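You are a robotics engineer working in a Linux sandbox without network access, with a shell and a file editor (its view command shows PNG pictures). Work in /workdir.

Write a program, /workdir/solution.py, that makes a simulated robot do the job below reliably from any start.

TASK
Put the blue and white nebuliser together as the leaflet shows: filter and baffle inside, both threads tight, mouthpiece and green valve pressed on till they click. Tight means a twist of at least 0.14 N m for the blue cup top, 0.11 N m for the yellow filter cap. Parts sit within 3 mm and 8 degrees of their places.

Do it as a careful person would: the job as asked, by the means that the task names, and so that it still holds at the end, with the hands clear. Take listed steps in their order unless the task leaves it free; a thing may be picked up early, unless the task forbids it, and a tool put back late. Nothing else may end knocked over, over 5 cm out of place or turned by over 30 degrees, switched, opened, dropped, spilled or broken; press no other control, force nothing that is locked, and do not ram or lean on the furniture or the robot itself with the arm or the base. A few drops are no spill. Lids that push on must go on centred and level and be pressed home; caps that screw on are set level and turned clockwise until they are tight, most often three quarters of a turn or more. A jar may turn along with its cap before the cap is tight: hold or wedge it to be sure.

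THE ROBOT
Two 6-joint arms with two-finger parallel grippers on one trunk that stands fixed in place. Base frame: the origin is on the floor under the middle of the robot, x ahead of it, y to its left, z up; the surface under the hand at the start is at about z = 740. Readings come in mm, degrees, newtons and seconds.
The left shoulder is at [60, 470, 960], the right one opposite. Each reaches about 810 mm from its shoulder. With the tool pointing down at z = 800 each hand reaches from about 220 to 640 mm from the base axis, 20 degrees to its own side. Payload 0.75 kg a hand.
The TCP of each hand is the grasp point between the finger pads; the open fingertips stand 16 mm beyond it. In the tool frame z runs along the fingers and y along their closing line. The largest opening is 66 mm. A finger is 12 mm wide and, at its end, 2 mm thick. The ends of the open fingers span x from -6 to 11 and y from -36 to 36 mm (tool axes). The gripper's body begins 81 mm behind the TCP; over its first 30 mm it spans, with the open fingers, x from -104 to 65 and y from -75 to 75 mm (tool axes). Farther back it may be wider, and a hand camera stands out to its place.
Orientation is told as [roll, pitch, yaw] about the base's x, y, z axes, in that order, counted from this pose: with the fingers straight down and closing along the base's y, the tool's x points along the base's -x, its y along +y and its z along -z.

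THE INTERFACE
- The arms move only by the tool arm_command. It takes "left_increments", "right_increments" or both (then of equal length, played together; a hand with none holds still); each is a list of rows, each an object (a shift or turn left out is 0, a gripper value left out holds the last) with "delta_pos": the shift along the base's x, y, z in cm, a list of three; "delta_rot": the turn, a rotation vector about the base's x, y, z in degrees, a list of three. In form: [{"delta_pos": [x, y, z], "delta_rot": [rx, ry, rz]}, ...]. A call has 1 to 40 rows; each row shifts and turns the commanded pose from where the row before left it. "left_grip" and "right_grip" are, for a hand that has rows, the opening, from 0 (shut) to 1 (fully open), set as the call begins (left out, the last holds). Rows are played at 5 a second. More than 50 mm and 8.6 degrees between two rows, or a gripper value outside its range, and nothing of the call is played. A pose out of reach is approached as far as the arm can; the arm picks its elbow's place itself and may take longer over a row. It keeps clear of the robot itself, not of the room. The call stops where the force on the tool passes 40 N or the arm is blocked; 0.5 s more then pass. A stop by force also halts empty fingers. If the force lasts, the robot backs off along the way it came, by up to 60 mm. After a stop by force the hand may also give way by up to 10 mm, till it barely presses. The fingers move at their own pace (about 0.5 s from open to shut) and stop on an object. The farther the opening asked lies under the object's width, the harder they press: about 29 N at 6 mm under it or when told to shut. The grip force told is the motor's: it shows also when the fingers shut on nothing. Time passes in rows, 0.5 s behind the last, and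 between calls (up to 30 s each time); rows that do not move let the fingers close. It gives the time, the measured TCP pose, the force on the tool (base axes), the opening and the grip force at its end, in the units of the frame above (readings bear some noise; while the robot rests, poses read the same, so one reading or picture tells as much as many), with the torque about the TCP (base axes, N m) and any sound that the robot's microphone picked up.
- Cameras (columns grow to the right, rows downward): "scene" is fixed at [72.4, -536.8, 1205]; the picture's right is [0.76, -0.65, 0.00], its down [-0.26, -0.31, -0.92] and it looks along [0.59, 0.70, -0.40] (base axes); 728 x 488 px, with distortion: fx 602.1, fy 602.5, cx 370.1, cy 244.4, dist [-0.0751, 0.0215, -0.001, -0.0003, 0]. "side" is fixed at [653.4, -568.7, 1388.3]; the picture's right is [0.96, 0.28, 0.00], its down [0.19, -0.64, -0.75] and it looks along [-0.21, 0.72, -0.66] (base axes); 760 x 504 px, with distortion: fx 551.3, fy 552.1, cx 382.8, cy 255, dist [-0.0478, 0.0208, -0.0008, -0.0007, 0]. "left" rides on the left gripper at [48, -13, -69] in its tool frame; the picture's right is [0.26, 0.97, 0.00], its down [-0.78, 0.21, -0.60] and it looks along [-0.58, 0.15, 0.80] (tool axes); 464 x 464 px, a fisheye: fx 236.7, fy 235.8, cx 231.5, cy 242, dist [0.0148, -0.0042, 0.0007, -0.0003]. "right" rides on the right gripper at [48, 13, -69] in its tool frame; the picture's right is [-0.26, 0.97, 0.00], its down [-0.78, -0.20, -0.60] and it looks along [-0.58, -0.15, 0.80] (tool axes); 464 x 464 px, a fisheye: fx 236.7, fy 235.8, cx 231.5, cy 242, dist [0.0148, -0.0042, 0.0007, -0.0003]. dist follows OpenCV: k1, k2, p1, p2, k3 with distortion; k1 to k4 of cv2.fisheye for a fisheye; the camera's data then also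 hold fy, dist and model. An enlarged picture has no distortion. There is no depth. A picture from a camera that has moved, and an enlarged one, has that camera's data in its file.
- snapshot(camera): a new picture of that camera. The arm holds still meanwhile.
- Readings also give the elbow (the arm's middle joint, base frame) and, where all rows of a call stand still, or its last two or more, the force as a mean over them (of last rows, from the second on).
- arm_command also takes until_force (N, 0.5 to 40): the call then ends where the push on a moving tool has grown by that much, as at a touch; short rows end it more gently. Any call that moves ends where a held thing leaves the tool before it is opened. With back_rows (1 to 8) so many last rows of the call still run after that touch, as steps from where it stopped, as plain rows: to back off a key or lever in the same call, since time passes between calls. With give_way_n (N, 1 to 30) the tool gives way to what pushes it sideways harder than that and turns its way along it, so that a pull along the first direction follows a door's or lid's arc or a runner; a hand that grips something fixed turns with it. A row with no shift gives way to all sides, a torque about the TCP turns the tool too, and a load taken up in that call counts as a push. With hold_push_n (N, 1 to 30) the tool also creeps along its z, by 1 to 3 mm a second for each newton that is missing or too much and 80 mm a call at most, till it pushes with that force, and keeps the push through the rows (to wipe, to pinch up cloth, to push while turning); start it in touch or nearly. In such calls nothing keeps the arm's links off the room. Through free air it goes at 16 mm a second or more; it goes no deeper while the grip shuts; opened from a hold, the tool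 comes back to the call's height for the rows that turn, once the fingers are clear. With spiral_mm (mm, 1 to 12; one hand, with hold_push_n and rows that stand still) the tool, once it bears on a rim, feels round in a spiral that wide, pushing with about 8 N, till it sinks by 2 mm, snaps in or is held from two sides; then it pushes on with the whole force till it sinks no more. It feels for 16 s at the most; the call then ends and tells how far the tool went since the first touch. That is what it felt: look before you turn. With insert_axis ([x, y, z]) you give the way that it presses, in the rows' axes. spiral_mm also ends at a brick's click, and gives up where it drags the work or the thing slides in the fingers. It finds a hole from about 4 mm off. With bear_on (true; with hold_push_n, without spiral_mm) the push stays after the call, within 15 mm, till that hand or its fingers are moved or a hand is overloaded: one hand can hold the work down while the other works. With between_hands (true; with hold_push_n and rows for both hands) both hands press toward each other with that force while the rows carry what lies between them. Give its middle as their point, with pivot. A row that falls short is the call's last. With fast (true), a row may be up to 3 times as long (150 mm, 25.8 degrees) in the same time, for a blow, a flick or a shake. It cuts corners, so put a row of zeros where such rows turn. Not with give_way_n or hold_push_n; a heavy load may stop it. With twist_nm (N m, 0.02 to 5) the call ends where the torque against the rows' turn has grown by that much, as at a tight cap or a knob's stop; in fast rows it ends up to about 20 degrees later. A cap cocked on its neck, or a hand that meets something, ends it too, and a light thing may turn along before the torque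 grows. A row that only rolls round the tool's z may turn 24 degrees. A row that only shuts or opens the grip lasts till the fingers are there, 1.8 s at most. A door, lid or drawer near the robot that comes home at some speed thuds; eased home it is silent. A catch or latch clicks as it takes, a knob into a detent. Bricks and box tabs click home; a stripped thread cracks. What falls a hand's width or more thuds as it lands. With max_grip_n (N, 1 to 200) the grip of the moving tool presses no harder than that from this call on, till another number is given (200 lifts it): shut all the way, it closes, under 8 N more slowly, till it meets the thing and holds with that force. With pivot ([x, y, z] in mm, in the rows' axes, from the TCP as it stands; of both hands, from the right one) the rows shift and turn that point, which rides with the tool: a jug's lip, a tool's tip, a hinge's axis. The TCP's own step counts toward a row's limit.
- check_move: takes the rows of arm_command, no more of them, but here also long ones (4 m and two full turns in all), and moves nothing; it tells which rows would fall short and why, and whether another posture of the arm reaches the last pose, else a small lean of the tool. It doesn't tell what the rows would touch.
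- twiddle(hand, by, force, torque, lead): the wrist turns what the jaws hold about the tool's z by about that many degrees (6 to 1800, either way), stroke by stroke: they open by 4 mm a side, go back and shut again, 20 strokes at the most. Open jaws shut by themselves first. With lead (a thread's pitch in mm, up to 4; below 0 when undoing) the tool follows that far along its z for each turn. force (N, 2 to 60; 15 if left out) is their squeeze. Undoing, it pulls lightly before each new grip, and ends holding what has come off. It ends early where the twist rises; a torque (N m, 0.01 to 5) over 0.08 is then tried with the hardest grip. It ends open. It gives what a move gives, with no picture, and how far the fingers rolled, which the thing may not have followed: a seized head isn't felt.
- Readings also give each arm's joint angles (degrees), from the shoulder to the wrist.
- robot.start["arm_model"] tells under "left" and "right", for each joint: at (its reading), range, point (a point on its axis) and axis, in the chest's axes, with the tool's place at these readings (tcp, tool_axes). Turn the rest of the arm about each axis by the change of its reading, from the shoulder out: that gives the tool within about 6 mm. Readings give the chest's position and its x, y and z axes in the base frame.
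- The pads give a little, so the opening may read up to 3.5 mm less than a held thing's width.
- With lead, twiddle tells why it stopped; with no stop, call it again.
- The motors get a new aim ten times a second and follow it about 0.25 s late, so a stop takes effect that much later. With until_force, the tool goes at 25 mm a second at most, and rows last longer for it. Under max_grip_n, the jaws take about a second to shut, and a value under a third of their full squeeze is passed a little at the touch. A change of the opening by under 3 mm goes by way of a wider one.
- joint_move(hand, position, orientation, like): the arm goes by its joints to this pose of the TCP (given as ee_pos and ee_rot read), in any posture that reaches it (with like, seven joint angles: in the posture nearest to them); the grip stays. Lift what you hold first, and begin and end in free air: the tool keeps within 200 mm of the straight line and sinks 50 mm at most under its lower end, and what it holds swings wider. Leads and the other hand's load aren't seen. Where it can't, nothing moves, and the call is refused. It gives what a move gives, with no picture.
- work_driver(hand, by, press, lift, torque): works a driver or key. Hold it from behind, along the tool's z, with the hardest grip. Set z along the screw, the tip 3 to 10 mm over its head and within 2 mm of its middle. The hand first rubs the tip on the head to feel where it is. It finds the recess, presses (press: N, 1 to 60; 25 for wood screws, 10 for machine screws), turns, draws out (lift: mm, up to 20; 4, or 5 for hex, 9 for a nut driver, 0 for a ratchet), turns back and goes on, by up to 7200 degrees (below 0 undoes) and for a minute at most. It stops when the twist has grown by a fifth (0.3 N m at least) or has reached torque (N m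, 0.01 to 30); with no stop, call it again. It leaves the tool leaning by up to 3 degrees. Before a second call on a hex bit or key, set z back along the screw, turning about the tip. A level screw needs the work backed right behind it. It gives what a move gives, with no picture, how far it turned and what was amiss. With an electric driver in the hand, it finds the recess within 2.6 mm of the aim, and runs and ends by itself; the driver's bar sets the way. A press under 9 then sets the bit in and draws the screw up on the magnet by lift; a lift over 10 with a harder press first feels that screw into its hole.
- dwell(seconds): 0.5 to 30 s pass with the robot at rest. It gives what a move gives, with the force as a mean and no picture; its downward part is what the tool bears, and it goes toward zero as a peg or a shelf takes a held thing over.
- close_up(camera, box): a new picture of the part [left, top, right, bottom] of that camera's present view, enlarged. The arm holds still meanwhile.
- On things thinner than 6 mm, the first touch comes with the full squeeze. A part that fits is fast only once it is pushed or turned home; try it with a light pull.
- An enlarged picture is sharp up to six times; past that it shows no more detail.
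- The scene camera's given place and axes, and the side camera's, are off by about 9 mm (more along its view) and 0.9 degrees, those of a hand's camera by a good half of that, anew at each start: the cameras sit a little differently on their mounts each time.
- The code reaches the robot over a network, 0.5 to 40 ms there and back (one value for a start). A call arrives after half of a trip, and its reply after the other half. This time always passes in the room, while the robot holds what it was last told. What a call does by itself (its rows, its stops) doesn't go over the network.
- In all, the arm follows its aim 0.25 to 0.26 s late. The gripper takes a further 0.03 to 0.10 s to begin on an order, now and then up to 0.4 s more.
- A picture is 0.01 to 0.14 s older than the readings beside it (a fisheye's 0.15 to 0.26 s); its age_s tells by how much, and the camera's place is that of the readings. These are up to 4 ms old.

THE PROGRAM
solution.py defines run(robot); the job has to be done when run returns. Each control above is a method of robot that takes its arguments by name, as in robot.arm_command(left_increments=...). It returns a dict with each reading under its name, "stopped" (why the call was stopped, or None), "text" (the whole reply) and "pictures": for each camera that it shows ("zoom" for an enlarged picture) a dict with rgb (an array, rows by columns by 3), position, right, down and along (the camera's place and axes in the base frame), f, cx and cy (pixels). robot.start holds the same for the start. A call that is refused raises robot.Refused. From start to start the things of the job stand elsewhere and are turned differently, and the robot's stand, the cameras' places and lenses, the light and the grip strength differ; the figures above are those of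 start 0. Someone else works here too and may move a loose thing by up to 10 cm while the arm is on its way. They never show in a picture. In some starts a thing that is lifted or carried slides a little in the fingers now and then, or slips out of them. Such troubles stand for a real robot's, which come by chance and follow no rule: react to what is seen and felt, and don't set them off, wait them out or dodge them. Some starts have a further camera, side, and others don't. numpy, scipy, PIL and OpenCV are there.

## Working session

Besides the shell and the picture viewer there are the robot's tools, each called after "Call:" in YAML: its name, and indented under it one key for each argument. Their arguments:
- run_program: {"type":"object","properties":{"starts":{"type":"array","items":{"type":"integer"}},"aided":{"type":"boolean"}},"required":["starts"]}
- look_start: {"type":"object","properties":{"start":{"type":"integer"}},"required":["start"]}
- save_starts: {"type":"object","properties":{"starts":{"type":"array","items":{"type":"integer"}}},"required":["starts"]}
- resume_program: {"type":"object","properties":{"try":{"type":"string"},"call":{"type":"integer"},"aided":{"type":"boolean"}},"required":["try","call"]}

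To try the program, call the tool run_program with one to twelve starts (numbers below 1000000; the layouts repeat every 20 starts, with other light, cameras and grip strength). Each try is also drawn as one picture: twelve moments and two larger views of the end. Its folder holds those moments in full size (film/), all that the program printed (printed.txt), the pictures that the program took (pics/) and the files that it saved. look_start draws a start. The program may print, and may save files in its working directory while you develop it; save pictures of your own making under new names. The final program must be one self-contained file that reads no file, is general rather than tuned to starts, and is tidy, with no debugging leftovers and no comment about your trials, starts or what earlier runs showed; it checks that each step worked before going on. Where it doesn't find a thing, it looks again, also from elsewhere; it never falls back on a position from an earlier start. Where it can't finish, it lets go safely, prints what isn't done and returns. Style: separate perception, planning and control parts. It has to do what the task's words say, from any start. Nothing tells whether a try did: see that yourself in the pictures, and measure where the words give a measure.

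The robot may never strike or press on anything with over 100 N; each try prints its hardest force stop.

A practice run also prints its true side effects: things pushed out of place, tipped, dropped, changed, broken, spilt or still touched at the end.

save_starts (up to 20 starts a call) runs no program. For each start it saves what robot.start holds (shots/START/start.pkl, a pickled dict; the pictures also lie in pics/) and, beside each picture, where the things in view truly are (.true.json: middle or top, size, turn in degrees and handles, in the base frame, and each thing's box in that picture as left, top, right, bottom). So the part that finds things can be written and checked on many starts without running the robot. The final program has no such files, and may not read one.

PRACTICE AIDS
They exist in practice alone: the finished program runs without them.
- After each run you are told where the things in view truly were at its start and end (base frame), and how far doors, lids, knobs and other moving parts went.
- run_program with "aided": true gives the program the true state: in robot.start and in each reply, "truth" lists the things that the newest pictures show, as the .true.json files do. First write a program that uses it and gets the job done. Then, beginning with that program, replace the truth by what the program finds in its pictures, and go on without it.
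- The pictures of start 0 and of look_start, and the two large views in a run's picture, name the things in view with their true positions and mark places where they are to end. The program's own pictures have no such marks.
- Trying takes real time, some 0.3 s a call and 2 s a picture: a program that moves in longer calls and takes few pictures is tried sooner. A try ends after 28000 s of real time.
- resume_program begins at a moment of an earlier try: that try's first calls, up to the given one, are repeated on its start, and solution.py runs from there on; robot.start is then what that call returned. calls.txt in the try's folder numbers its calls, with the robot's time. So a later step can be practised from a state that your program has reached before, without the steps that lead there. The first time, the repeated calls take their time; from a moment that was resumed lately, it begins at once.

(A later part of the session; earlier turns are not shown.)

```bash
cd /workdir; cat src/c_vision.py src/d_world.py
```

```text
# ======================================================================================================
# Perception: outlines in pictures
# ======================================================================================================

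class View:
    """A fisheye picture from a hand camera."""

    def __init__(self, picture):
        self.rgb = picture['rgb']
        self.height, self.width = self.rgb.shape[:2]
        self.focal = np.array([picture['f'], picture['fy']])
        self.centre = np.array([picture['cx'], picture['cy']])
        self.distortion = picture['dist']
        self.per_degree = np.radians(picture['f'])
        red, green, blue = cv2.split(np.log(cv2.GaussianBlur(self.rgb.astype(np.float32), (0, 0), 0.7) + 12))
        self.tone = cv2.merge([(red + green + blue) / 3, red - blue, green - (red + blue) / 2])
        rows, columns = np.mgrid[:self.height, :self.width]
        self.free = np.zeros((self.height, self.width), bool)
        self.free[3:-3, 3:-3] = (np.hypot(columns - self.centre[0], rows - self.centre[1])
                                 < 1.05 * self.focal[0])[3:-3, 3:-3]

    def project(self, points):
        radius = np.hypot(points[..., 0], points[..., 1]) + 1e-9
        angle = np.arctan2(radius, points[..., 2])
        square, (k1, k2, k3, k4) = angle * angle, self.distortion
        scale = angle * (1 + square * (k1 + square * (k2 + square * (k3 + square * k4)))) / radius
        return points[..., :2] * scale[..., None] * self.focal + self.centre

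    def sample(self, pixels):
        return cv2.remap(self.tone, pixels.astype(np.float32), None, cv2.INTER_LINEAR,
                         borderMode=cv2.BORDER_REPLICATE)

    def within(self, pixels, mask):
        whole = np.clip(np.round(pixels), 0, (self.width - 1, self.height - 1)).astype(int)
        return mask[whole[..., 1], whole[..., 0]]

    def cover(self, shape, pose, margin=2):
        """The pixels that a shape at this pose in the camera's frame hides."""
        mask = np.zeros((self.height, self.width), np.uint8)
        for hull in shape.hulls:
            points = carry(pose, hull)
            points = points[points[:, 2] > 3]
            if len(points) > 2:
                cv2.fillConvexPoly(mask, cv2.convexHull(np.round(self.project(points)).astype(np.int32)), 1)
        return cv2.dilate(mask, cv2.getStructuringElement(cv2.MORPH_ELLIPSE, (2 * margin + 1,) * 2)) > 0


class Outline:
    """The edges of one shape, matched against the edges in one view."""

    def __init__(self, view, shape, mask, farthest=30, above=-np.inf, shaded=False):
        self.view, self.shape, self.mask, self.farthest = view, shape, mask, farthest
        self.above, self.shaded = above, shaded
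        self.shown = self.score = 0.0

    def lay(self, pose):
        """Lays the shape into the picture, at a pose in the camera's frame."""
        edges = self.shape.edges(inverse(pose)[:3, 3])
        edges = edges[edges[:, POINT][:, 2] > self.above]
        if self.shaded:
            edges[(edges[:, KEY] == contrast('white')).all(1), KEY] = 0
        pixels = self.view.project(carry(pose, edges[:, POINT]))
        whole = edges[:, LENGTH].sum()
        shown = self.view.within(pixels, self.mask)
        self.edges, self.pixels = edges[shown], pixels[shown]
        self.shown = self.edges[:, LENGTH].sum() / (whole + 1e-9)
        points = self.edges[:, POINT]
        slope = np.stack([self.view.project(carry(pose, points + step)) - self.pixels
                          for step in 0.01 * np.eye(3)], -1) / 0.01
        along = np.einsum('nij,nj->ni', slope, self.edges[:, TANGENT])
        across = unit(along[:, ::-1] * (1, -1))
        outward = np.einsum('ni,nij,nj->n', across, slope, self.edges[:, NORMAL])
        self.across = across * np.where(outward < 0, -1, 1)[:, None]
        self.length = self.edges[:, LENGTH] * np.linalg.norm(along, axis=1)
        pull = np.einsum('ni,nij->nj', self.across, slope)
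        self.jacobian = np.c_[pull, np.radians(np.cross(points, pull))]

    def search(self, reach):
        """Finds the likeliest edges of the picture, up to reach pixels across each edge point."""
        self.found = self.strength = np.zeros((len(self.edges), 1))
        if not len(self.edges):
            return
        steps = np.arange(-np.ceil(reach) - 4, np.ceil(reach) + 5)
        line = self.pixels[:, None] + self.across[:, None] * steps[:, None]
        aside = 1.5 * (self.across[:, ::-1] * (-1, 1))[:, None]
        left, middle, right = (self.view.sample(line + k * aside) for k in (-1, 0, 1))
        tone = (left + middle + right) / 3
        change = tone[:, :-2] - tone[:, 2:]
        size, keys = np.linalg.norm(change * (1, 1, 1.5), axis=2), self.edges[:, KEY]
        size = np.where(keys.any(1)[:, None], np.minimum(size, 2 * (change * keys[:, None]).sum(2)), size)
        before, here, after = size[:, :-2], size[:, 1:-1], size[:, 2:]
        peak = (here > before) & (here >= after) & self.view.within(line[:, 2:-2], self.mask)
        slant = np.linalg.norm((left - right)[:, 2:-2], axis=2)
        strength = peak * np.maximum(here - 0.8 * slant - 0.012, 0)
        place = steps[2:-2] + np.clip(0.5 * (before - after) / np.minimum(before - 2 * here + after, -1e-6), -0.5, 0.5)
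        best = np.argsort(-strength, axis=1)[:, :5]
        strength, self.found = np.take_along_axis(strength, best, 1), np.take_along_axis(place, best, 1)
        self.strength = strength / (strength + 0.06)

    def match(self, pose, blur):
        """The normal equations that draw the pose onto the found edges within about blur pixels."""
        moved = (self.across * (self.view.project(carry(pose, self.edges[:, POINT])) - self.pixels)).sum(1)
        miss = self.found - moved[:, None]
        likely = self.strength ** 2 * np.exp(-0.5 * (miss / blur) ** 2)
        total = likely.sum(1)
        self.trust = total / (total + 0.04)
        self.score = self.trust @ self.length / (self.length.sum() + 1e-9)
        weighted = self.jacobian.T * self.trust * self.length / (25 * blur ** 2)
        return weighted @ self.jacobian, weighted @ ((likely * miss).sum(1) / (total + 1e-12))


def align(outlines, place, mean, covariance):
    """Updates a Gaussian estimate so that the outlines, at the poses place(estimate), meet the picture."""
    estimate, posterior = mean.copy(), covariance
    poses = place(mean)
    links = np.zeros((len(outlines), 6, len(mean)))
    for k in np.flatnonzero(np.diag(covariance)):
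        for link, pose, other in zip(links, poses, place(mean + 0.01 * (np.arange(len(mean)) == k))):
            if not np.array_equal(pose, other):
                link[:, k] = gap(np.eye(4), inverse(pose) @ other) / 0.01
    reaches = []
    for outline, link, pose in zip(outlines, links, poses):
        outline.lay(pose)
        doubt = ((outline.jacobian @ link @ covariance @ link.T) * outline.jacobian).sum(1)
        reaches.append(np.clip(2.5 * np.sqrt(doubt.max(initial=0)), 3, outline.farthest))
    stages = 2 + int(np.log(max(reaches, default=3) / 2) / np.log(2.2))
    for stage in range(stages):
        narrowed = [min(reach, 2 * 2.2 ** (stages - 1 - stage)) for reach in reaches]
        for outline, pose, reach in zip(outlines, place(estimate), narrowed):
            outline.lay(pose)
            outline.search(reach)
        for share in (0.5, 0.42, 0.35, 0.3, 0.25, 0.2):
            information, pull = np.zeros_like(covariance), np.zeros_like(mean)
            for outline, link, pose, reach in zip(outlines, links, place(estimate), narrowed):
                matrix, vector = outline.match(pose, max(share * reach, 0.6))
                information += link.T @ matrix @ link
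                pull += link.T @ vector
            posterior = np.linalg.solve(np.eye(len(mean)) + covariance @ information, covariance)
            estimate += 1.3 * (mean + posterior @ (pull + information @ (estimate - mean)) - estimate)
    for outline, pose in zip(outlines, place(estimate)):
        outline.match(pose, 0.8)
    return estimate, (posterior + posterior.T) / 2


def edge_contrast(view, mask, edges, to_camera, offsets):
    """For each offset of the edges, how much of them shows the contrast that they should have."""
    edges = edges[edges[:, KEY].any(1)]
    edges = edges[::len(edges) // 60 + 1]
    if not len(edges):
        return np.zeros(len(offsets))
    points = offsets[:, None] + edges[:, POINT]
    inner, outer = (view.project(carry(to_camera, points + way * edges[:, NORMAL])) for way in (-2.2, 2.2))
    change = ((view.sample(inner) - view.sample(outer)) * edges[:, KEY]).sum(2)
    weight = (view.within(inner, mask) & view.within(outer, mask)) * edges[:, LENGTH]
    return (weight * change / (abs(change) + 0.15)).sum(1) / (weight.sum(1) + 0.3 * edges[:, LENGTH].sum())


def scan(view, mask, camera, shape, centre, radius, count=8):
    """The likeliest places of a round, upright shape, level with centre and within radius of it."""
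    cell, grid = 48.0, np.arange(-22.5, 24, 3)
    offsets = np.array([(x, y, 0) for x in grid for y in grid])
    spread = cell * np.arange(-np.round(radius / cell), np.round(radius / cell) + 1)
    places, scores = [np.zeros((0, 3))], [np.zeros(0)]
    for middle in (centre + (x, y, 0) for x in spread for y in spread if np.hypot(x, y) < radius + cell / 2):
        seen_at = carry(inverse(camera), middle)
        if seen_at[2] > 0.4 * np.linalg.norm(seen_at):
            places.append(middle + offsets)
            scores.append(edge_contrast(view, mask, shape.edges(camera[:3, 3] - middle), inverse(camera), places[-1]))
    places, scores, best = np.concatenate(places), np.concatenate(scores), []
    while len(best) < count and scores.max(initial=0) > max(0.08, 0.4 * best[0][0] if best else 0):
        best.append((scores.max(), places[scores.argmax()]))
        scores = scores * (np.linalg.norm(places - best[-1][1], axis=1) > 15)
    return [place for _, place in best]


def sweep(view, mask, camera, shape, pivot, anchor):
    """The likeliest upright pose of a shape whose point anchor lies at pivot."""
    def merit(pose):
        outline = Outline(view, shape, mask)
        outline.lay(inverse(camera) @ pose)
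        outline.search(5)
        outline.match(inverse(camera) @ pose, 3)
        return outline.score * np.sqrt(outline.shown)

    return max((upright(pivot, yaw) @ frame(origin=-anchor) for yaw in range(0, 360, 8)), key=merit)


def finger_poses(opening):
    return [(FINGERS[side], shift(y=side * opening / 2)) for side in (1, -1)]


def fit_mount(views, told):
    """Where a camera really sits on its hand, from (view, opening) pairs that show the fingers."""
    fingers = [(view, *finger) for view, opening in views for finger in finger_poses(opening)]
    outlines = [Outline(view, shape, view.free) for view, shape, _ in fingers]
    change, _ = align(outlines, lambda x: [inverse(told @ nudge(x)) @ pose for *_, pose in fingers],
                      np.zeros(6), np.diag(np.square([4, 4, 6, 0.4, 0.4, 0.4])))
    return told @ nudge(change), min(outline.score for outline in outlines)


# ======================================================================================================
# Perception: where the hands and the things are
# ======================================================================================================

# Standard deviations. An arm: six joint offsets, a shift of its base, and what is left at one posture.
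ARM_DOUBT = (1.0, 0.7, 0.7, 2.5, 2.5, 2.5, 3, 3, 3, 0, 0, 0, 0, 0, 0)
ARM_DRIFT = (0.02, 0.02, 0.02, 0.05, 0.05, 0.05, 0.15, 0.15, 0.15, 0.5, 0.5, 0.5, 0.15, 0.15, 0.15)
# A thing: shift and turn in the axes of what carries it, at first and from one picture to the next.
STANDING, STANDING_DRIFT = (40, 40, 1.2, 0, 0, 15), (0.3, 0.3, 0, 0, 0, 0.15)
HELD, HELD_DRIFT = (1.2, 0.5, 0.8, 1.2, 1.2, 1.0), (1.0, 0.15, 1.0, 1.5, 1.5, 1.5)
MOUNTED = (0.5, 0.5, 0.7, 1.0, 1.0, 3.0)

SUNK = {'filter': 15, 'cup': 24, 'baffle': 38}   # what lies lower than this is hidden once the part is mounted
LEAST_SCORE = dict.fromkeys(SHAPES, 0.62) | {'cup': 0.48, 'mouthpiece': 0.52}   # the share of an outline to be met


def standing(name, pose):
    """The pose of a thing that stands upright about there, on the table or in a tray."""
    return upright((*pose[:2, 3], TABLE if name == 'compressor' else TABLE + TRAY_FLOOR), yaw_of(pose))


class World:
    """One Gaussian estimate of the errors of both arms and the poses of all things.

    A thing stands on its own (parent None), is mounted on another thing, or is held by an arm.
    """

    def __init__(self, sides):
        self.slots, size = {}, 0
        for name in (*sides, *SHAPES):
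            self.slots[name] = slice(size, size + len(ARM_DOUBT if name in sides else STANDING))
            size = self.slots[name].stop
        self.mean, self.covariance = np.zeros(size), np.zeros((size, size))
        self.parent, self.base = {}, {}
        for side in sides:
            self.loosen(side, ARM_DOUBT)

    def loosen(self, name, doubt):
        self.covariance[self.slots[name], self.slots[name]] += np.diag(np.square(doubt))

    def clear(self, slots):
        self.mean[slots] = self.covariance[slots] = self.covariance[:, slots] = 0

    def put(self, name, pose, parent=None):
        self.parent[name] = parent
        self.base[name] = inverse(self.pose(parent)) @ pose
        self.clear(self.slots[name])
        self.loosen(name, HELD if isinstance(parent, Arm) else MOUNTED if parent else STANDING)

    def forget(self, name):
        self.parent.pop(name, None)
        self.clear(self.slots[name])

    @contextmanager
    def supposing(self):
        """Whatever is noted meanwhile is taken back afterwards."""
        before = self.mean.copy(), self.covariance.copy(), dict(self.parent), dict(self.base)
        yield
        self.mean, self.covariance, self.parent, self.base = before

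    def hand(self, arm, joints, estimate=None):
        """The true pose of the tool at these joint readings."""
        error = (self.mean if estimate is None else estimate)[self.slots[arm.side]]
        return shift(*error[6:9]) @ arm.chain.pose(joints + error[:6]) @ nudge(error[9:])

    def joints(self, arm, pose, near):
        """The joint readings at which the tool truly has this pose."""
        error = self.mean[self.slots[arm.side]]
        return arm.chain.solve(shift(*-error[6:9]) @ pose @ inverse(nudge(error[9:])), near + error[:6]) - error[:6]

    def pose(self, thing, estimate=None):
        if thing is None:
            return np.eye(4)
        if isinstance(thing, Arm):
            return self.hand(thing, thing.joints, estimate)
        change, base = (self.mean if estimate is None else estimate)[self.slots[thing]], self.base[thing]
        return self.pose(self.parent[thing], estimate) @ frame(turn(change[3:]) @ base[:3, :3], base[:3, 3] + change[:3])

    def hold(self, arm, name):
        """The pose of a thing in the axes of a tool."""
        return inverse(arm.pose) @ self.pose(name)

    def held(self, arm):
        return next((name for name, parent in self.parent.items() if parent is arm), None)

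    def root(self, name):
        while isinstance(self.parent.get(name), str):
            name = self.parent[name]
        return name

    def under_compressor(self, place):
        if 'compressor' not in self.parent:
            return False
        return SHAPES['compressor'].pieces[0].contains(carry(inverse(self.pose('compressor')), place))


class Sight:
    """What one picture from a hand camera tells about the world."""

    def __init__(self, world, arm, view):
        self.world, self.arm, self.view = world, arm, view
        self.seen = set()
        self.free = view.free.copy()
        for shape, pose in finger_poses(arm.opening):
            self.free &= ~view.cover(shape, inverse(arm.mount) @ pose, 3)
        slots = world.slots[arm.side]
        world.clear(slice(slots.stop - 6, slots.stop))
        world.loosen(arm.side, ARM_DRIFT)
        for name, parent in world.parent.items():
            if parent in (None, arm):
                world.loosen(name, HELD_DRIFT if parent else STANDING_DRIFT)

    def camera(self, estimate=None):
        return self.world.pose(self.arm, estimate) @ self.arm.mount

    def without(self, names):
        """The pixels that no finger and none of these things covers."""
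        mask, to_camera = self.free.copy(), inverse(self.camera())
        for name in names:
            mask &= ~self.view.cover(SHAPES[name], to_camera @ self.world.pose(name))
        return mask

    def nearness(self, name):
        """Orders things so that one can hide only those before it."""
        world, root = self.world, self.world.root(name)
        level = world.pose(name)[2, 3] if root != name else 0
        return world.parent[root] is self.arm, -np.linalg.norm(gap(self.camera(), world.pose(root))[:2]), level

    def trial(self, names, farthest):
        """Fits these things without taking the result over."""
        world, outlines = self.world, {}
        order = sorted(world.parent, key=self.nearness)
        for name in names:
            parent = world.parent[name]
            outlines[name] = Outline(self.view, SHAPES[name], self.without(order[order.index(name) + 1:]), farthest,
                                     SUNK.get(name, -1) if isinstance(parent, str) else -1, shaded=bool(parent))

        def place(estimate):
            to_camera = inverse(self.camera(estimate))
            return [to_camera @ world.pose(name, estimate) for name in names]

        return outlines, *align(list(outlines.values()), place, world.mean, world.covariance)

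    def fit(self, names, farthest=30):
        """Takes over the fit of those among the things that show about where they are expected."""
        while names:
            outlines, mean, covariance = self.trial(names, farthest)
            kept = [name for name in names if outlines[name].shown > 0.15 and outlines[name].score > LEAST_SCORE[name]]
            if kept == names:
                self.world.mean, self.world.covariance = mean, covariance
                self.seen.update(names)
                break
            names = kept

    def fit_best(self, name, poses, parent=None):
        """Fits a thing from each of these poses on, and takes the best fit over if it is a good one."""
        best, best_merit = None, 0
        with self.world.supposing():
            for pose in poses:
                self.world.put(name, pose, parent)
                outline = self.trial([name], 8)[0][name]
                merit = outline.score * np.sqrt(outline.shown)
                if outline.shown > 0.3 and outline.score > LEAST_SCORE[name] and merit > best_merit:
                    best, best_merit = pose, merit
                    if outline.score > 0.75:
                        break
        if best is not None:
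            self.world.put(name, best, parent)
            self.fit([name], 8)

    def seek_in_hand(self, name):
        """Looks for a held part that has slid or swung between the fingers."""
        slides = sorted(product(range(-8, 9, 4), range(-8, 9, 4), (-10, 0, 10)), key=np.linalg.norm)
        tool, hold = self.arm.pose, self.world.hold(self.arm, name)
        self.fit_best(name, (tool @ shift(x, 0, z + 10) @ frame(turn((0, swing, 0))) @ shift(z=-10) @ hold
                             for x, z, swing in slides), self.arm)

    def seek(self, name, radius):
        """Looks for a loose thing within radius of where it was last, or of the middle of the picture."""
        world, camera = self.world, self.camera()
        centre = standing(name, world.pose(name) if name in world.parent else camera @ shift(z=270))[:3, 3]
        shape, anchor = ROUND[name], SOCKET_AT if name == 'compressor' else np.zeros(3)
        if world.parent.get('cap') == name:
            shape, anchor = ROUND['cap'], carry(inverse(world.pose(name)), world.pose('cap')[:3, 3])
        mask = self.without(other for other in self.seen if world.root(other) != name)
        places = [place for place in scan(self.view, mask, camera, shape, centre + anchor[2] * UP, radius)
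                  if name == 'compressor' or not world.under_compressor(place)]
        self.fit_best(name, (upright(place) if SHAPES[name] is shape else
                             sweep(self.view, mask, camera, SHAPES[name], place, anchor) for place in places))
        self.fit([other for other in world.parent if other not in self.seen and world.root(other) == name])

    def update(self, wanted, radius):
        """Fits all known things, and seeks what is held or wanted where that fails; tells which things show."""
        world = self.world
        self.fit(list(world.parent))
        for name in dict.fromkeys(map(world.root, wanted)):
            if name not in self.seen:
                self.seek(name, radius)
        if world.held(self.arm) not in (None, *self.seen):
            self.seek_in_hand(world.held(self.arm))
        return self.seen
```

```bash
cd /workdir; cat src/e_control.py src/f_plan.py
```

```text
# ======================================================================================================
# Control
# ======================================================================================================

MOVING_JOINTS = [0, 1, 3, 4, 5, 6]
ROLL = 5                                                # the one among them that rolls the tool
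PLAY = np.array([0.13, 0.88, 0.3, 0.2, 0.25, 0.2])      # how far each joint trails its aim through friction
SAG = np.array([0, -0.85, -1.0, 0, 0.35, 0])            # how far its aim lies off under the arm's weight
RUN_UP = np.array([0.4, 0.5, 0.6, 0, -1.1, 0])          # a short way down, on which each of these joints slides
STIFFNESS = np.array([4.0, 4.7, 4.0, 1.7, 1.7, 1.7])    # N m a degree
FULL_OPENING = 66.0
PITCH = 2.0


class Stopped(Trouble):
    """The robot ended a move early."""


class Chain:
    """The kinematics of one arm."""

    def __init__(self, model, chest):
        self.zero = np.array(model['at'])[MOVING_JOINTS]
        self.limits = np.array(model['range'])[MOVING_JOINTS]
        self.points = carry(chest, model['point'])[MOVING_JOINTS]
        self.axes = unit(np.array(model['axis'])[MOVING_JOINTS] @ chest[:3, :3].T)
        self.tool = chest @ frame_of_axes(model['tool_axes'], model['tcp'])

    def links(self, joints):
        links = [np.eye(4)]
        for point, axis, angle in zip(self.points, self.axes, joints - self.zero):
            rotation = turn(axis * angle)
            links.append(links[-1] @ frame(rotation, point - rotation @ point))
        return links

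    def pose(self, joints):
        return self.links(joints)[-1] @ self.tool

    def jacobian(self, joints, point):
        """How a point that rides with the tool shifts and turns for a degree of each joint."""
        links = self.links(joints)
        axes = np.array([link[:3, :3] @ axis for link, axis in zip(links, self.axes)])
        points = np.array([carry(link, on_axis) for link, on_axis in zip(links, self.points)])
        return np.vstack([np.radians(np.cross(axes, point - points).T), axes.T])

    def nearest(self, goal, near):
        joints = np.array(near, float)
        for _ in range(40):
            pose = self.pose(joints)
            jacobian = self.jacobian(joints, pose[:3, 3])
            step = np.linalg.solve(jacobian.T @ jacobian + 1e-4 * np.eye(6), jacobian.T @ gap(pose, goal))
            joints += step * min(1, 12 / (abs(step).max() + 1e-9))
            if abs(step).max() < 1e-3:
                break
        return joints

    def solve(self, goal, near):
        joints = self.nearest(goal, near)
        inside = (joints > self.limits[:, 0] + 1) & (joints < self.limits[:, 1] - 1)
        if abs(gap(self.pose(joints), goal)).max() > 0.2 or not inside[:ROLL].all():
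            raise Trouble('a pose is out of reach')
        return joints


class Arm:
    """Moves one hand to true poses, making up for the friction of its joints."""

    def __init__(self, robot, side, world):
        self.robot, self.side, self.world = robot, side, world
        self.sign = 1 if side == 'left' else -1
        start = robot.start
        self.chain = Chain(start['arm_model'][side], frame_of_axes(start['chest axes'], start['chest position']))
        self.shoulder = self.chain.points[1]
        self.snaps = 0
        self.note(start)
        self.sag = SAG.copy()
        self.lose_aim()
        picture = start['pictures'][side]
        camera = frame_of_axes([picture[axis] for axis in ('right', 'down', 'along')], picture['position'])
        self.mount = inverse(self.chain.pose(self.joints)) @ camera

    def note(self, reply):
        side = self.side
        rotation = Rotation.from_euler('xyz', reply[side + '_ee_rot'], degrees=True).as_matrix() @ TOOL_DOWN
        self.joints = self.chain.nearest(frame(rotation, reply[side + '_ee_pos']),
                                         np.array(reply[side + '_joint angles'])[MOVING_JOINTS])
        self.opening = reply[side + '_gripper_width']
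        self.force = np.array(reply[side + '_wrist_force'])
        self.torque = np.array(reply[side + '_torque'])
        self.reply = reply
        self.snaps += 'snap' in reply.get('heard', '')

    @property
    def pose(self):
        return self.world.pose(self)

    def holds(self, width):
        return abs(self.opening + 1.5 - width) < 2.7      # the pads give a little

    def lose_aim(self):
        """Notes that the robot has set the motors' aim by itself."""
        self.aim, self.aim_known = self.joints + self.sag, False

    def renew_aim(self):
        """In free air, gives the motors an aim that is known exactly."""
        self.aim = self.joints + self.sag
        pose = self.chain.pose(self.aim)
        angles = Rotation.from_matrix(pose[:3, :3] @ TOOL_DOWN).as_euler('xyz', degrees=True)
        self.note(self.robot.joint_move(hand=self.side, position=pose[:3, 3].tolist(), orientation=angles.tolist(),
                                        like=np.insert(self.aim, 2, 0).tolist()))
        self.aim_known = True

    def send(self, aims, rests=0, opening=None, **options):
        """Plays rows that lead the motors through these joint aims, and then some that stand still."""
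        if opening is not None:
            options[self.side + '_grip'] = float(min(opening / FULL_OPENING, 1))
        rows = []
        for aim in aims:
            step = self.chain.jacobian(aim, self.chain.pose(aim)[:3, 3]) @ (aim - self.aim)
            count = int(max(np.linalg.norm(step[:3]) / 44, np.linalg.norm(step[3:]) / 8)) + 1
            poses = [self.chain.pose(joints) for joints in np.linspace(self.aim, aim, count + 1)]
            rows += [{'delta_pos': (step[:3] / 10).tolist(), 'delta_rot': step[3:].tolist()}
                     for step in map(gap, poses, poses[1:])]
            self.aim = aim
        rows += rests * [{}]
        for first in range(0, len(rows), 40):
            self.note(self.robot.arm_command(**{self.side + '_increments': rows[first:first + 40]}, **options))
            if self.reply['stopped']:
                self.lose_aim()
                raise Stopped(f'the {self.side} hand was stopped: {self.reply["stopped"]}')

    def aims(self, path):
        """The aims that draw the joints through these readings in spite of their friction."""
        previous, aims = self.joints, []
        lead = self.aim - self.sag - previous
        moving = abs(np.array(path) - previous).max(0) > 0.12
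        for joints in path:
            step = joints - previous
            before, lead = lead, np.where(moving & (abs(step) > 0.01), np.sign(step) * PLAY, lead)
            if (abs(lead - before) > 0.8 * PLAY).any():
                aims.append(previous + self.sag + lead)
            aims.append(joints + self.sag + lead)
            previous = joints
        return aims

    def follow(self, path, learning=1.0, opening=None):
        """Goes through these joint readings; joints that slid at the end tell how far they sag."""
        run = np.zeros(6)
        for step in np.diff([self.joints, *path], axis=0):
            run = np.where(run * step < 0, step, run + step)
        self.send(self.aims(path), opening=opening)
        self.sag += learning * (abs(run) > 0.35) * (path[-1] - self.joints)

    def strain(self, push):
        """How far the joints' aims have to lie ahead for the tool to push with this force."""
        return np.degrees(push @ self.chain.jacobian(self.joints, self.pose[:3, 3])[:3]) / 1000 / STIFFNESS

    def line(self, goal, pace):
        """Joint readings along a straight way to goal, slowing toward the end."""
        start = self.pose
        step = gap(start, goal)
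        length = max(np.linalg.norm(step[:3]), np.linalg.norm(step[3:]) * pace / 6.5)
        strides = [min(2.0, pace)]
        while sum(strides) < length:
            strides.append(min(2.2 * strides[-1], pace))
        shares, path = np.cumsum(strides[::-1]) / sum(strides), [self.joints]
        for share in shares:
            path.append(self.world.joints(self, between(start, goal, share), path[-1]))
        path = np.array(path[1:])
        path[:, ROLL] += shares * (wrapped(path[-1, ROLL]) - path[-1, ROLL])
        path[:, ROLL] = np.clip(path[:, ROLL], *self.chain.limits[ROLL] * 0.995)
        return path

    def move(self, goal, pace=30.0, opening=None):
        self.follow(self.line(goal, pace), opening=opening)

    def rise(self, height, pace=12.0):
        self.move(shift(z=height) @ self.pose, pace)

    def haul(self, goal):
        """Draws a load over the table to goal; the aim runs on by as much as the load holds the joints back."""
        push = self.strain(-6 * UP)
        self.send([self.aim + push] + [aim + push for aim in self.aims(self.line(goal, 12))])
        for _ in range(3):
            rest = gap(self.pose, goal)[:2]
            if not 6 < np.linalg.norm(rest) < 45:
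                break
            lag = self.world.joints(self, shift(*rest) @ self.pose, self.joints) - self.joints
            self.send(np.linspace(self.aim, self.aim + lag, 5)[1:])
        self.relax()

    def settle(self, goal, point, tolerance=0.5):
        """Brings a point of the tool to where it is at the pose goal.

        The joints stick and slip on small steps, so every try backs off and takes the same short run-up.
        """
        place, used = carry(goal, point), RUN_UP != 0
        for tries in range(12):
            pose = self.pose
            here = carry(pose, point)
            jacobian = self.chain.jacobian(self.joints, here)
            matrix = np.vstack([jacobian[:3], jacobian[3:, 4] @ jacobian[3:]])[:, used]
            error = np.r_[place - here, jacobian[3:, 4] @ gap(pose, goal)[3:]]
            wanted = self.joints.copy()
            wanted[used] += np.linalg.solve(matrix, error)
            self.follow([wanted - share * RUN_UP for share in (1, 0.65, 0.3, 0.08, 0)], learning=1 / (tries + 1.7))
            miss = place - carry(self.pose, point)
            if np.linalg.norm(miss * (1, 1, 0.4)) < tolerance + 0.07 * tries:
                break

    def relax(self):
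        """Takes all push off whatever the hand touches."""
        self.send([self.joints + self.sag])

    def wring(self, angle, torque):
        """Turns what the fingers hold clockwise and down its thread, by that angle at most.

        Where it resists, the twist is raised to torque. Tells how far the tool went round, and the twist at the end.
        """
        start, roll = self.joints, -self.sign * np.eye(6)[ROLL]
        down = self.world.joints(self, shift(z=-1) @ self.pose, start) - start
        try:
            self.send([self.aim + k * roll + (min(k / 4, 3) + k * PITCH / 360) * down for k in range(2, angle + 1, 2)],
                      twist_nm=0.6 * torque)
        except Stopped:
            if 'torque' not in self.reply['stopped']:
                raise
            for step in (3, 1, 1, 1, 1, 1, 1):
                self.send([self.aim + step * roll], 2)
                if self.torque[2] > torque:
                    break
        return (self.joints - start) @ roll, self.torque[2]

    def return_to(self, joints):
        """Rolls the open fingers back to these readings, and works against the creep of the other joints."""
        self.sag[:ROLL] += 0.5 * (joints - self.joints)[:ROLL]
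        self.send([joints + self.sag])

    def grip(self, opening):
        self.send([], 1, opening)

    def view(self):
        self.send([], 1)
        return View(self.robot.snapshot(camera=self.side)['pictures'][self.side])


class Plunge:
    """The way straight down from where an arm has just settled."""

    def __init__(self, arm):
        self.arm, self.start, self.lead = arm, arm.pose, arm.aim - arm.joints
        self.lead[0] -= PLAY[0]     # the first joint has no way to go, and would creep

    @property
    def depth(self):
        return self.start[2, 3] - self.arm.pose[2, 3]

    def aim(self, depth):
        return self.arm.world.joints(self.arm, shift(z=-depth) @ self.start, self.arm.joints) + self.lead

    def press(self, force):
        """Presses down with this force; tells how far that moved the tool."""
        before = self.depth
        self.arm.send(np.linspace(self.arm.aim, self.aim(before) + self.arm.strain(-force * UP), 4)[1:], 1)
        return self.depth - before

    def sink(self, depth):
        """Goes down to this depth or till it is held up; a light push eases a part over a chamfer."""
        while self.depth < depth - 1:
            before = self.depth
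            self.arm.send([self.aim(before + step) for step in (2, 4)])
            if self.depth < before + 1 and self.press(7) < 1:
                break


# ======================================================================================================
# Planning
# ======================================================================================================

TIP = 15.5            # how far the fingertips stand beyond the TCP
HAND_LENGTH = 200.0   # from the wrist to the TCP
EASY_REACH = 578.0    # from the shoulder to the wrist
STATION = np.array([332.0, 6.0])   # a place for the cup's holder that both hands reach with their fingers down
BERTH = np.array([22.0, 22.0, 12.0])   # how far a hand on its way keeps from things

# Points on the side of a hand that faces things, in the tool's axes.
HAND = np.array([(x, y, z) for xs, ys, z in (((3,), (-36, 0, 36), TIP), ((-20, 20), (-55, 0, 55), -40),
                                             ((-30, 20, 66), (-75, -25, 25, 75), -72), ((-104, -70), (-50, 0, 50), -100))
                 for x in xs for y in ys])


class Part(NamedTuple):
    side: str          # the hand that fits it
    width: float       # between the fingers
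    grip: float        # height of the fingertips over its foot
    onto: str          # what it is fitted to
    axis: np.ndarray   # where on that thing
    entry: float       # height of its foot there when it begins to go on
    rest: float        # and when it has been set down
    thread: float = 0  # how far it is turned from there till it is tight
    hides: str = ''    # the part that is inside it then
    clicks: bool = False


CENTRE = np.zeros(3)
PARTS = {
    'filter': Part('right', 16, 14, 'compressor', SOCKET_AT, 73, 62),
    'cap': Part('right', 32, 8, 'compressor', SOCKET_AT, 86, 66.5, thread=730, hides='filter'),
    'cup': Part('left', 41, 35, 'compressor', HOLDER_AT, 62, 46),
    'baffle': Part('left', 10, 39, 'cup', CENTRE, 46, 27),
    'top': Part('left', 45, 4, 'cup', CENTRE, 77, 55.2, thread=540, hides='baffle'),
    'mouthpiece': Part('left', 26, 14, 'top', CENTRE, 40, 28, clicks=True),
    'valve': Part('left', 22, 4, 'mouthpiece', CENTRE, 43, 34, clicks=True),
}


class Handle(NamedTuple):
    """A place at which the compressor, too heavy and too wide to be lifted, can be drawn over the table."""
    side: str
    place: np.ndarray  # on the compressor
    point: tuple       # of the tool, which goes there
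    loose: float       # the opening that lets go
    fast: float        # the opening that holds
    longest: float     # way


BY_HOLDER = Handle('left', HOLDER_AT + DECK * UP, (4.5, 0, 1.5), 2, 40, 400)
BY_SOCKET = Handle('right', SOCKET_AT + (DECK + 8) * UP, (4.5, 0, TIP - 5), 46, 0, 110)


def choose_handle(world, left):
    """Fingers spread in the holder draw the compressor straight, but ride out if they have to lean far."""
    way = carry(world.pose('compressor'), BY_HOLDER.place) - left.shoulder
    return BY_HOLDER if np.linalg.norm(way) < 722 else BY_SOCKET


def way_to_station(world):
    return STATION - carry(world.pose('compressor'), HOLDER_AT)[:2]


def tallness(name):
    return SHAPES[name].bounds[1, 2]


def seat(world, name, height=0.0):
    """The pose of a part at this height over the foot of what it goes onto."""
    return world.pose(PARTS[name].onto) @ frame(origin=PARTS[name].axis + height * UP)


def tool_at(place, yaw=0.0, lean=0.0, point=CENTRE):
    """The tool with its point at place: fingers down, turned by yaw, and leaning away along its heading."""
    return frame(turn(yaw * UP) @ turn((0, -lean, 0)) @ TOOL_DOWN, place) @ frame(origin=-np.array(point, float))


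def heading(arm, place):
    way = place - arm.shoulder
    return np.degrees(np.arctan2(way[1], way[0]))


def stretch(arm, pose):
    """The way from the shoulder to the wrist."""
    return carry(pose, (0, 0, -HAND_LENGTH)) - arm.shoulder


def reaching(arm, place, point, yaw=None, spare=0.0):
    """The most upright pose in which the arm easily brings a point of its tool to place, and spare higher."""
    for lean in range(0, 70, 2):
        pose = tool_at(place, heading(arm, place) if yaw is None else yaw, lean, point)
        if np.linalg.norm(stretch(arm, pose) + spare * UP) < EASY_REACH:
            return pose
    raise Trouble(f'the {arm.side} hand cannot reach that far')


def within_reach(arm, pose):
    """A pose in free air, drawn toward the shoulder if the arm needs that."""
    way = stretch(arm, pose)
    return shift(*-max(np.linalg.norm(way) - EASY_REACH - 12, 0) * unit(way[:2])) @ pose


def parked(arm):
    return tool_at((270, 290 * arm.sign, 960))


def viewpoints(arm, name, last):
    """Poses that show, with no finger in the way, the spots where a thing was last and then all the table."""
    rows = (0, 200, 360) if name == 'compressor' else (200, 0, 360)
    for spot in [*last, *[(x, y * arm.sign) for x in (560, 380) for y in rows]]:
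        for aside in (0, 30 * arm.sign):
            place = np.r_[spot, TABLE]
            with suppress(Trouble):
                yield reaching(arm, place, (0, 0, 185), heading(arm, place) + aside, 30)


def side_grasp(cup):
    """The left hand round the cup's body, from the left and with its camera up, so that the top is free."""
    return tool_at(carry(cup, 33 * UP), 90, -70, (4.5, 0, TIP - 6))


def entering(world, arm, name):
    """The tool's pose at which the part in its fingers, upright and rightly turned, begins to go on."""
    if name == 'mouthpiece':
        yaw = yaw_of(world.pose('compressor'))      # so that the spout points to the front
    else:
        yaw = yaw_of(world.pose(name)) - yaw_of(arm.pose) - 20 * arm.sign
    return upright(seat(world, name, PARTS[name].entry)[:3, 3], yaw) @ inverse(world.hold(arm, name))


class Airspace:
    """Where a hand, with what it holds, passes clear over the known things."""

    def __init__(self, world, arm):
        self.arm, self.points, held = arm, HAND, world.held(arm)
        if held:
            corners = list(product(*SHAPES[held].bounds.T))
            self.points = np.r_[HAND, carry(world.hold(arm, held), corners)]
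        self.boxes = [(inverse(world.pose(name)), *SHAPES[name].bounds) for name in world.parent if name != held]

    def shortfall(self, pose):
        """How much too low the tool is at this pose."""
        most = 0.0
        for to_thing, low, high in self.boxes:
            points = carry(to_thing @ pose, self.points)
            over = ((points > low - BERTH) & (points < high + BERTH))[:, :2].all(1)
            most = np.max(high[2] + BERTH[2] - points[over, 2], initial=most)
        return most

    def above(self, pose):
        return within_reach(self.arm, shift(z=self.shortfall(pose)) @ pose)

    def route(self, goal):
        """The poses that lead to goal: up as far as needed, across, and down."""
        ends = self.arm.pose, goal
        for level in np.arange(min(end[2, 3] for end in ends), TABLE + 300, 10):
            raised = [within_reach(self.arm, shift(z=level - end[2, 3]) @ end) if end[2, 3] < level else end
                      for end in ends]
            if all(self.shortfall(between(*raised, share)) < 1 for share in np.linspace(0, 1, 25)):
                return [pose for pose, end in zip(raised, ends) if pose is not end] + [goal]
        raise Trouble(f'the {self.arm.side} hand finds no free way')
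```

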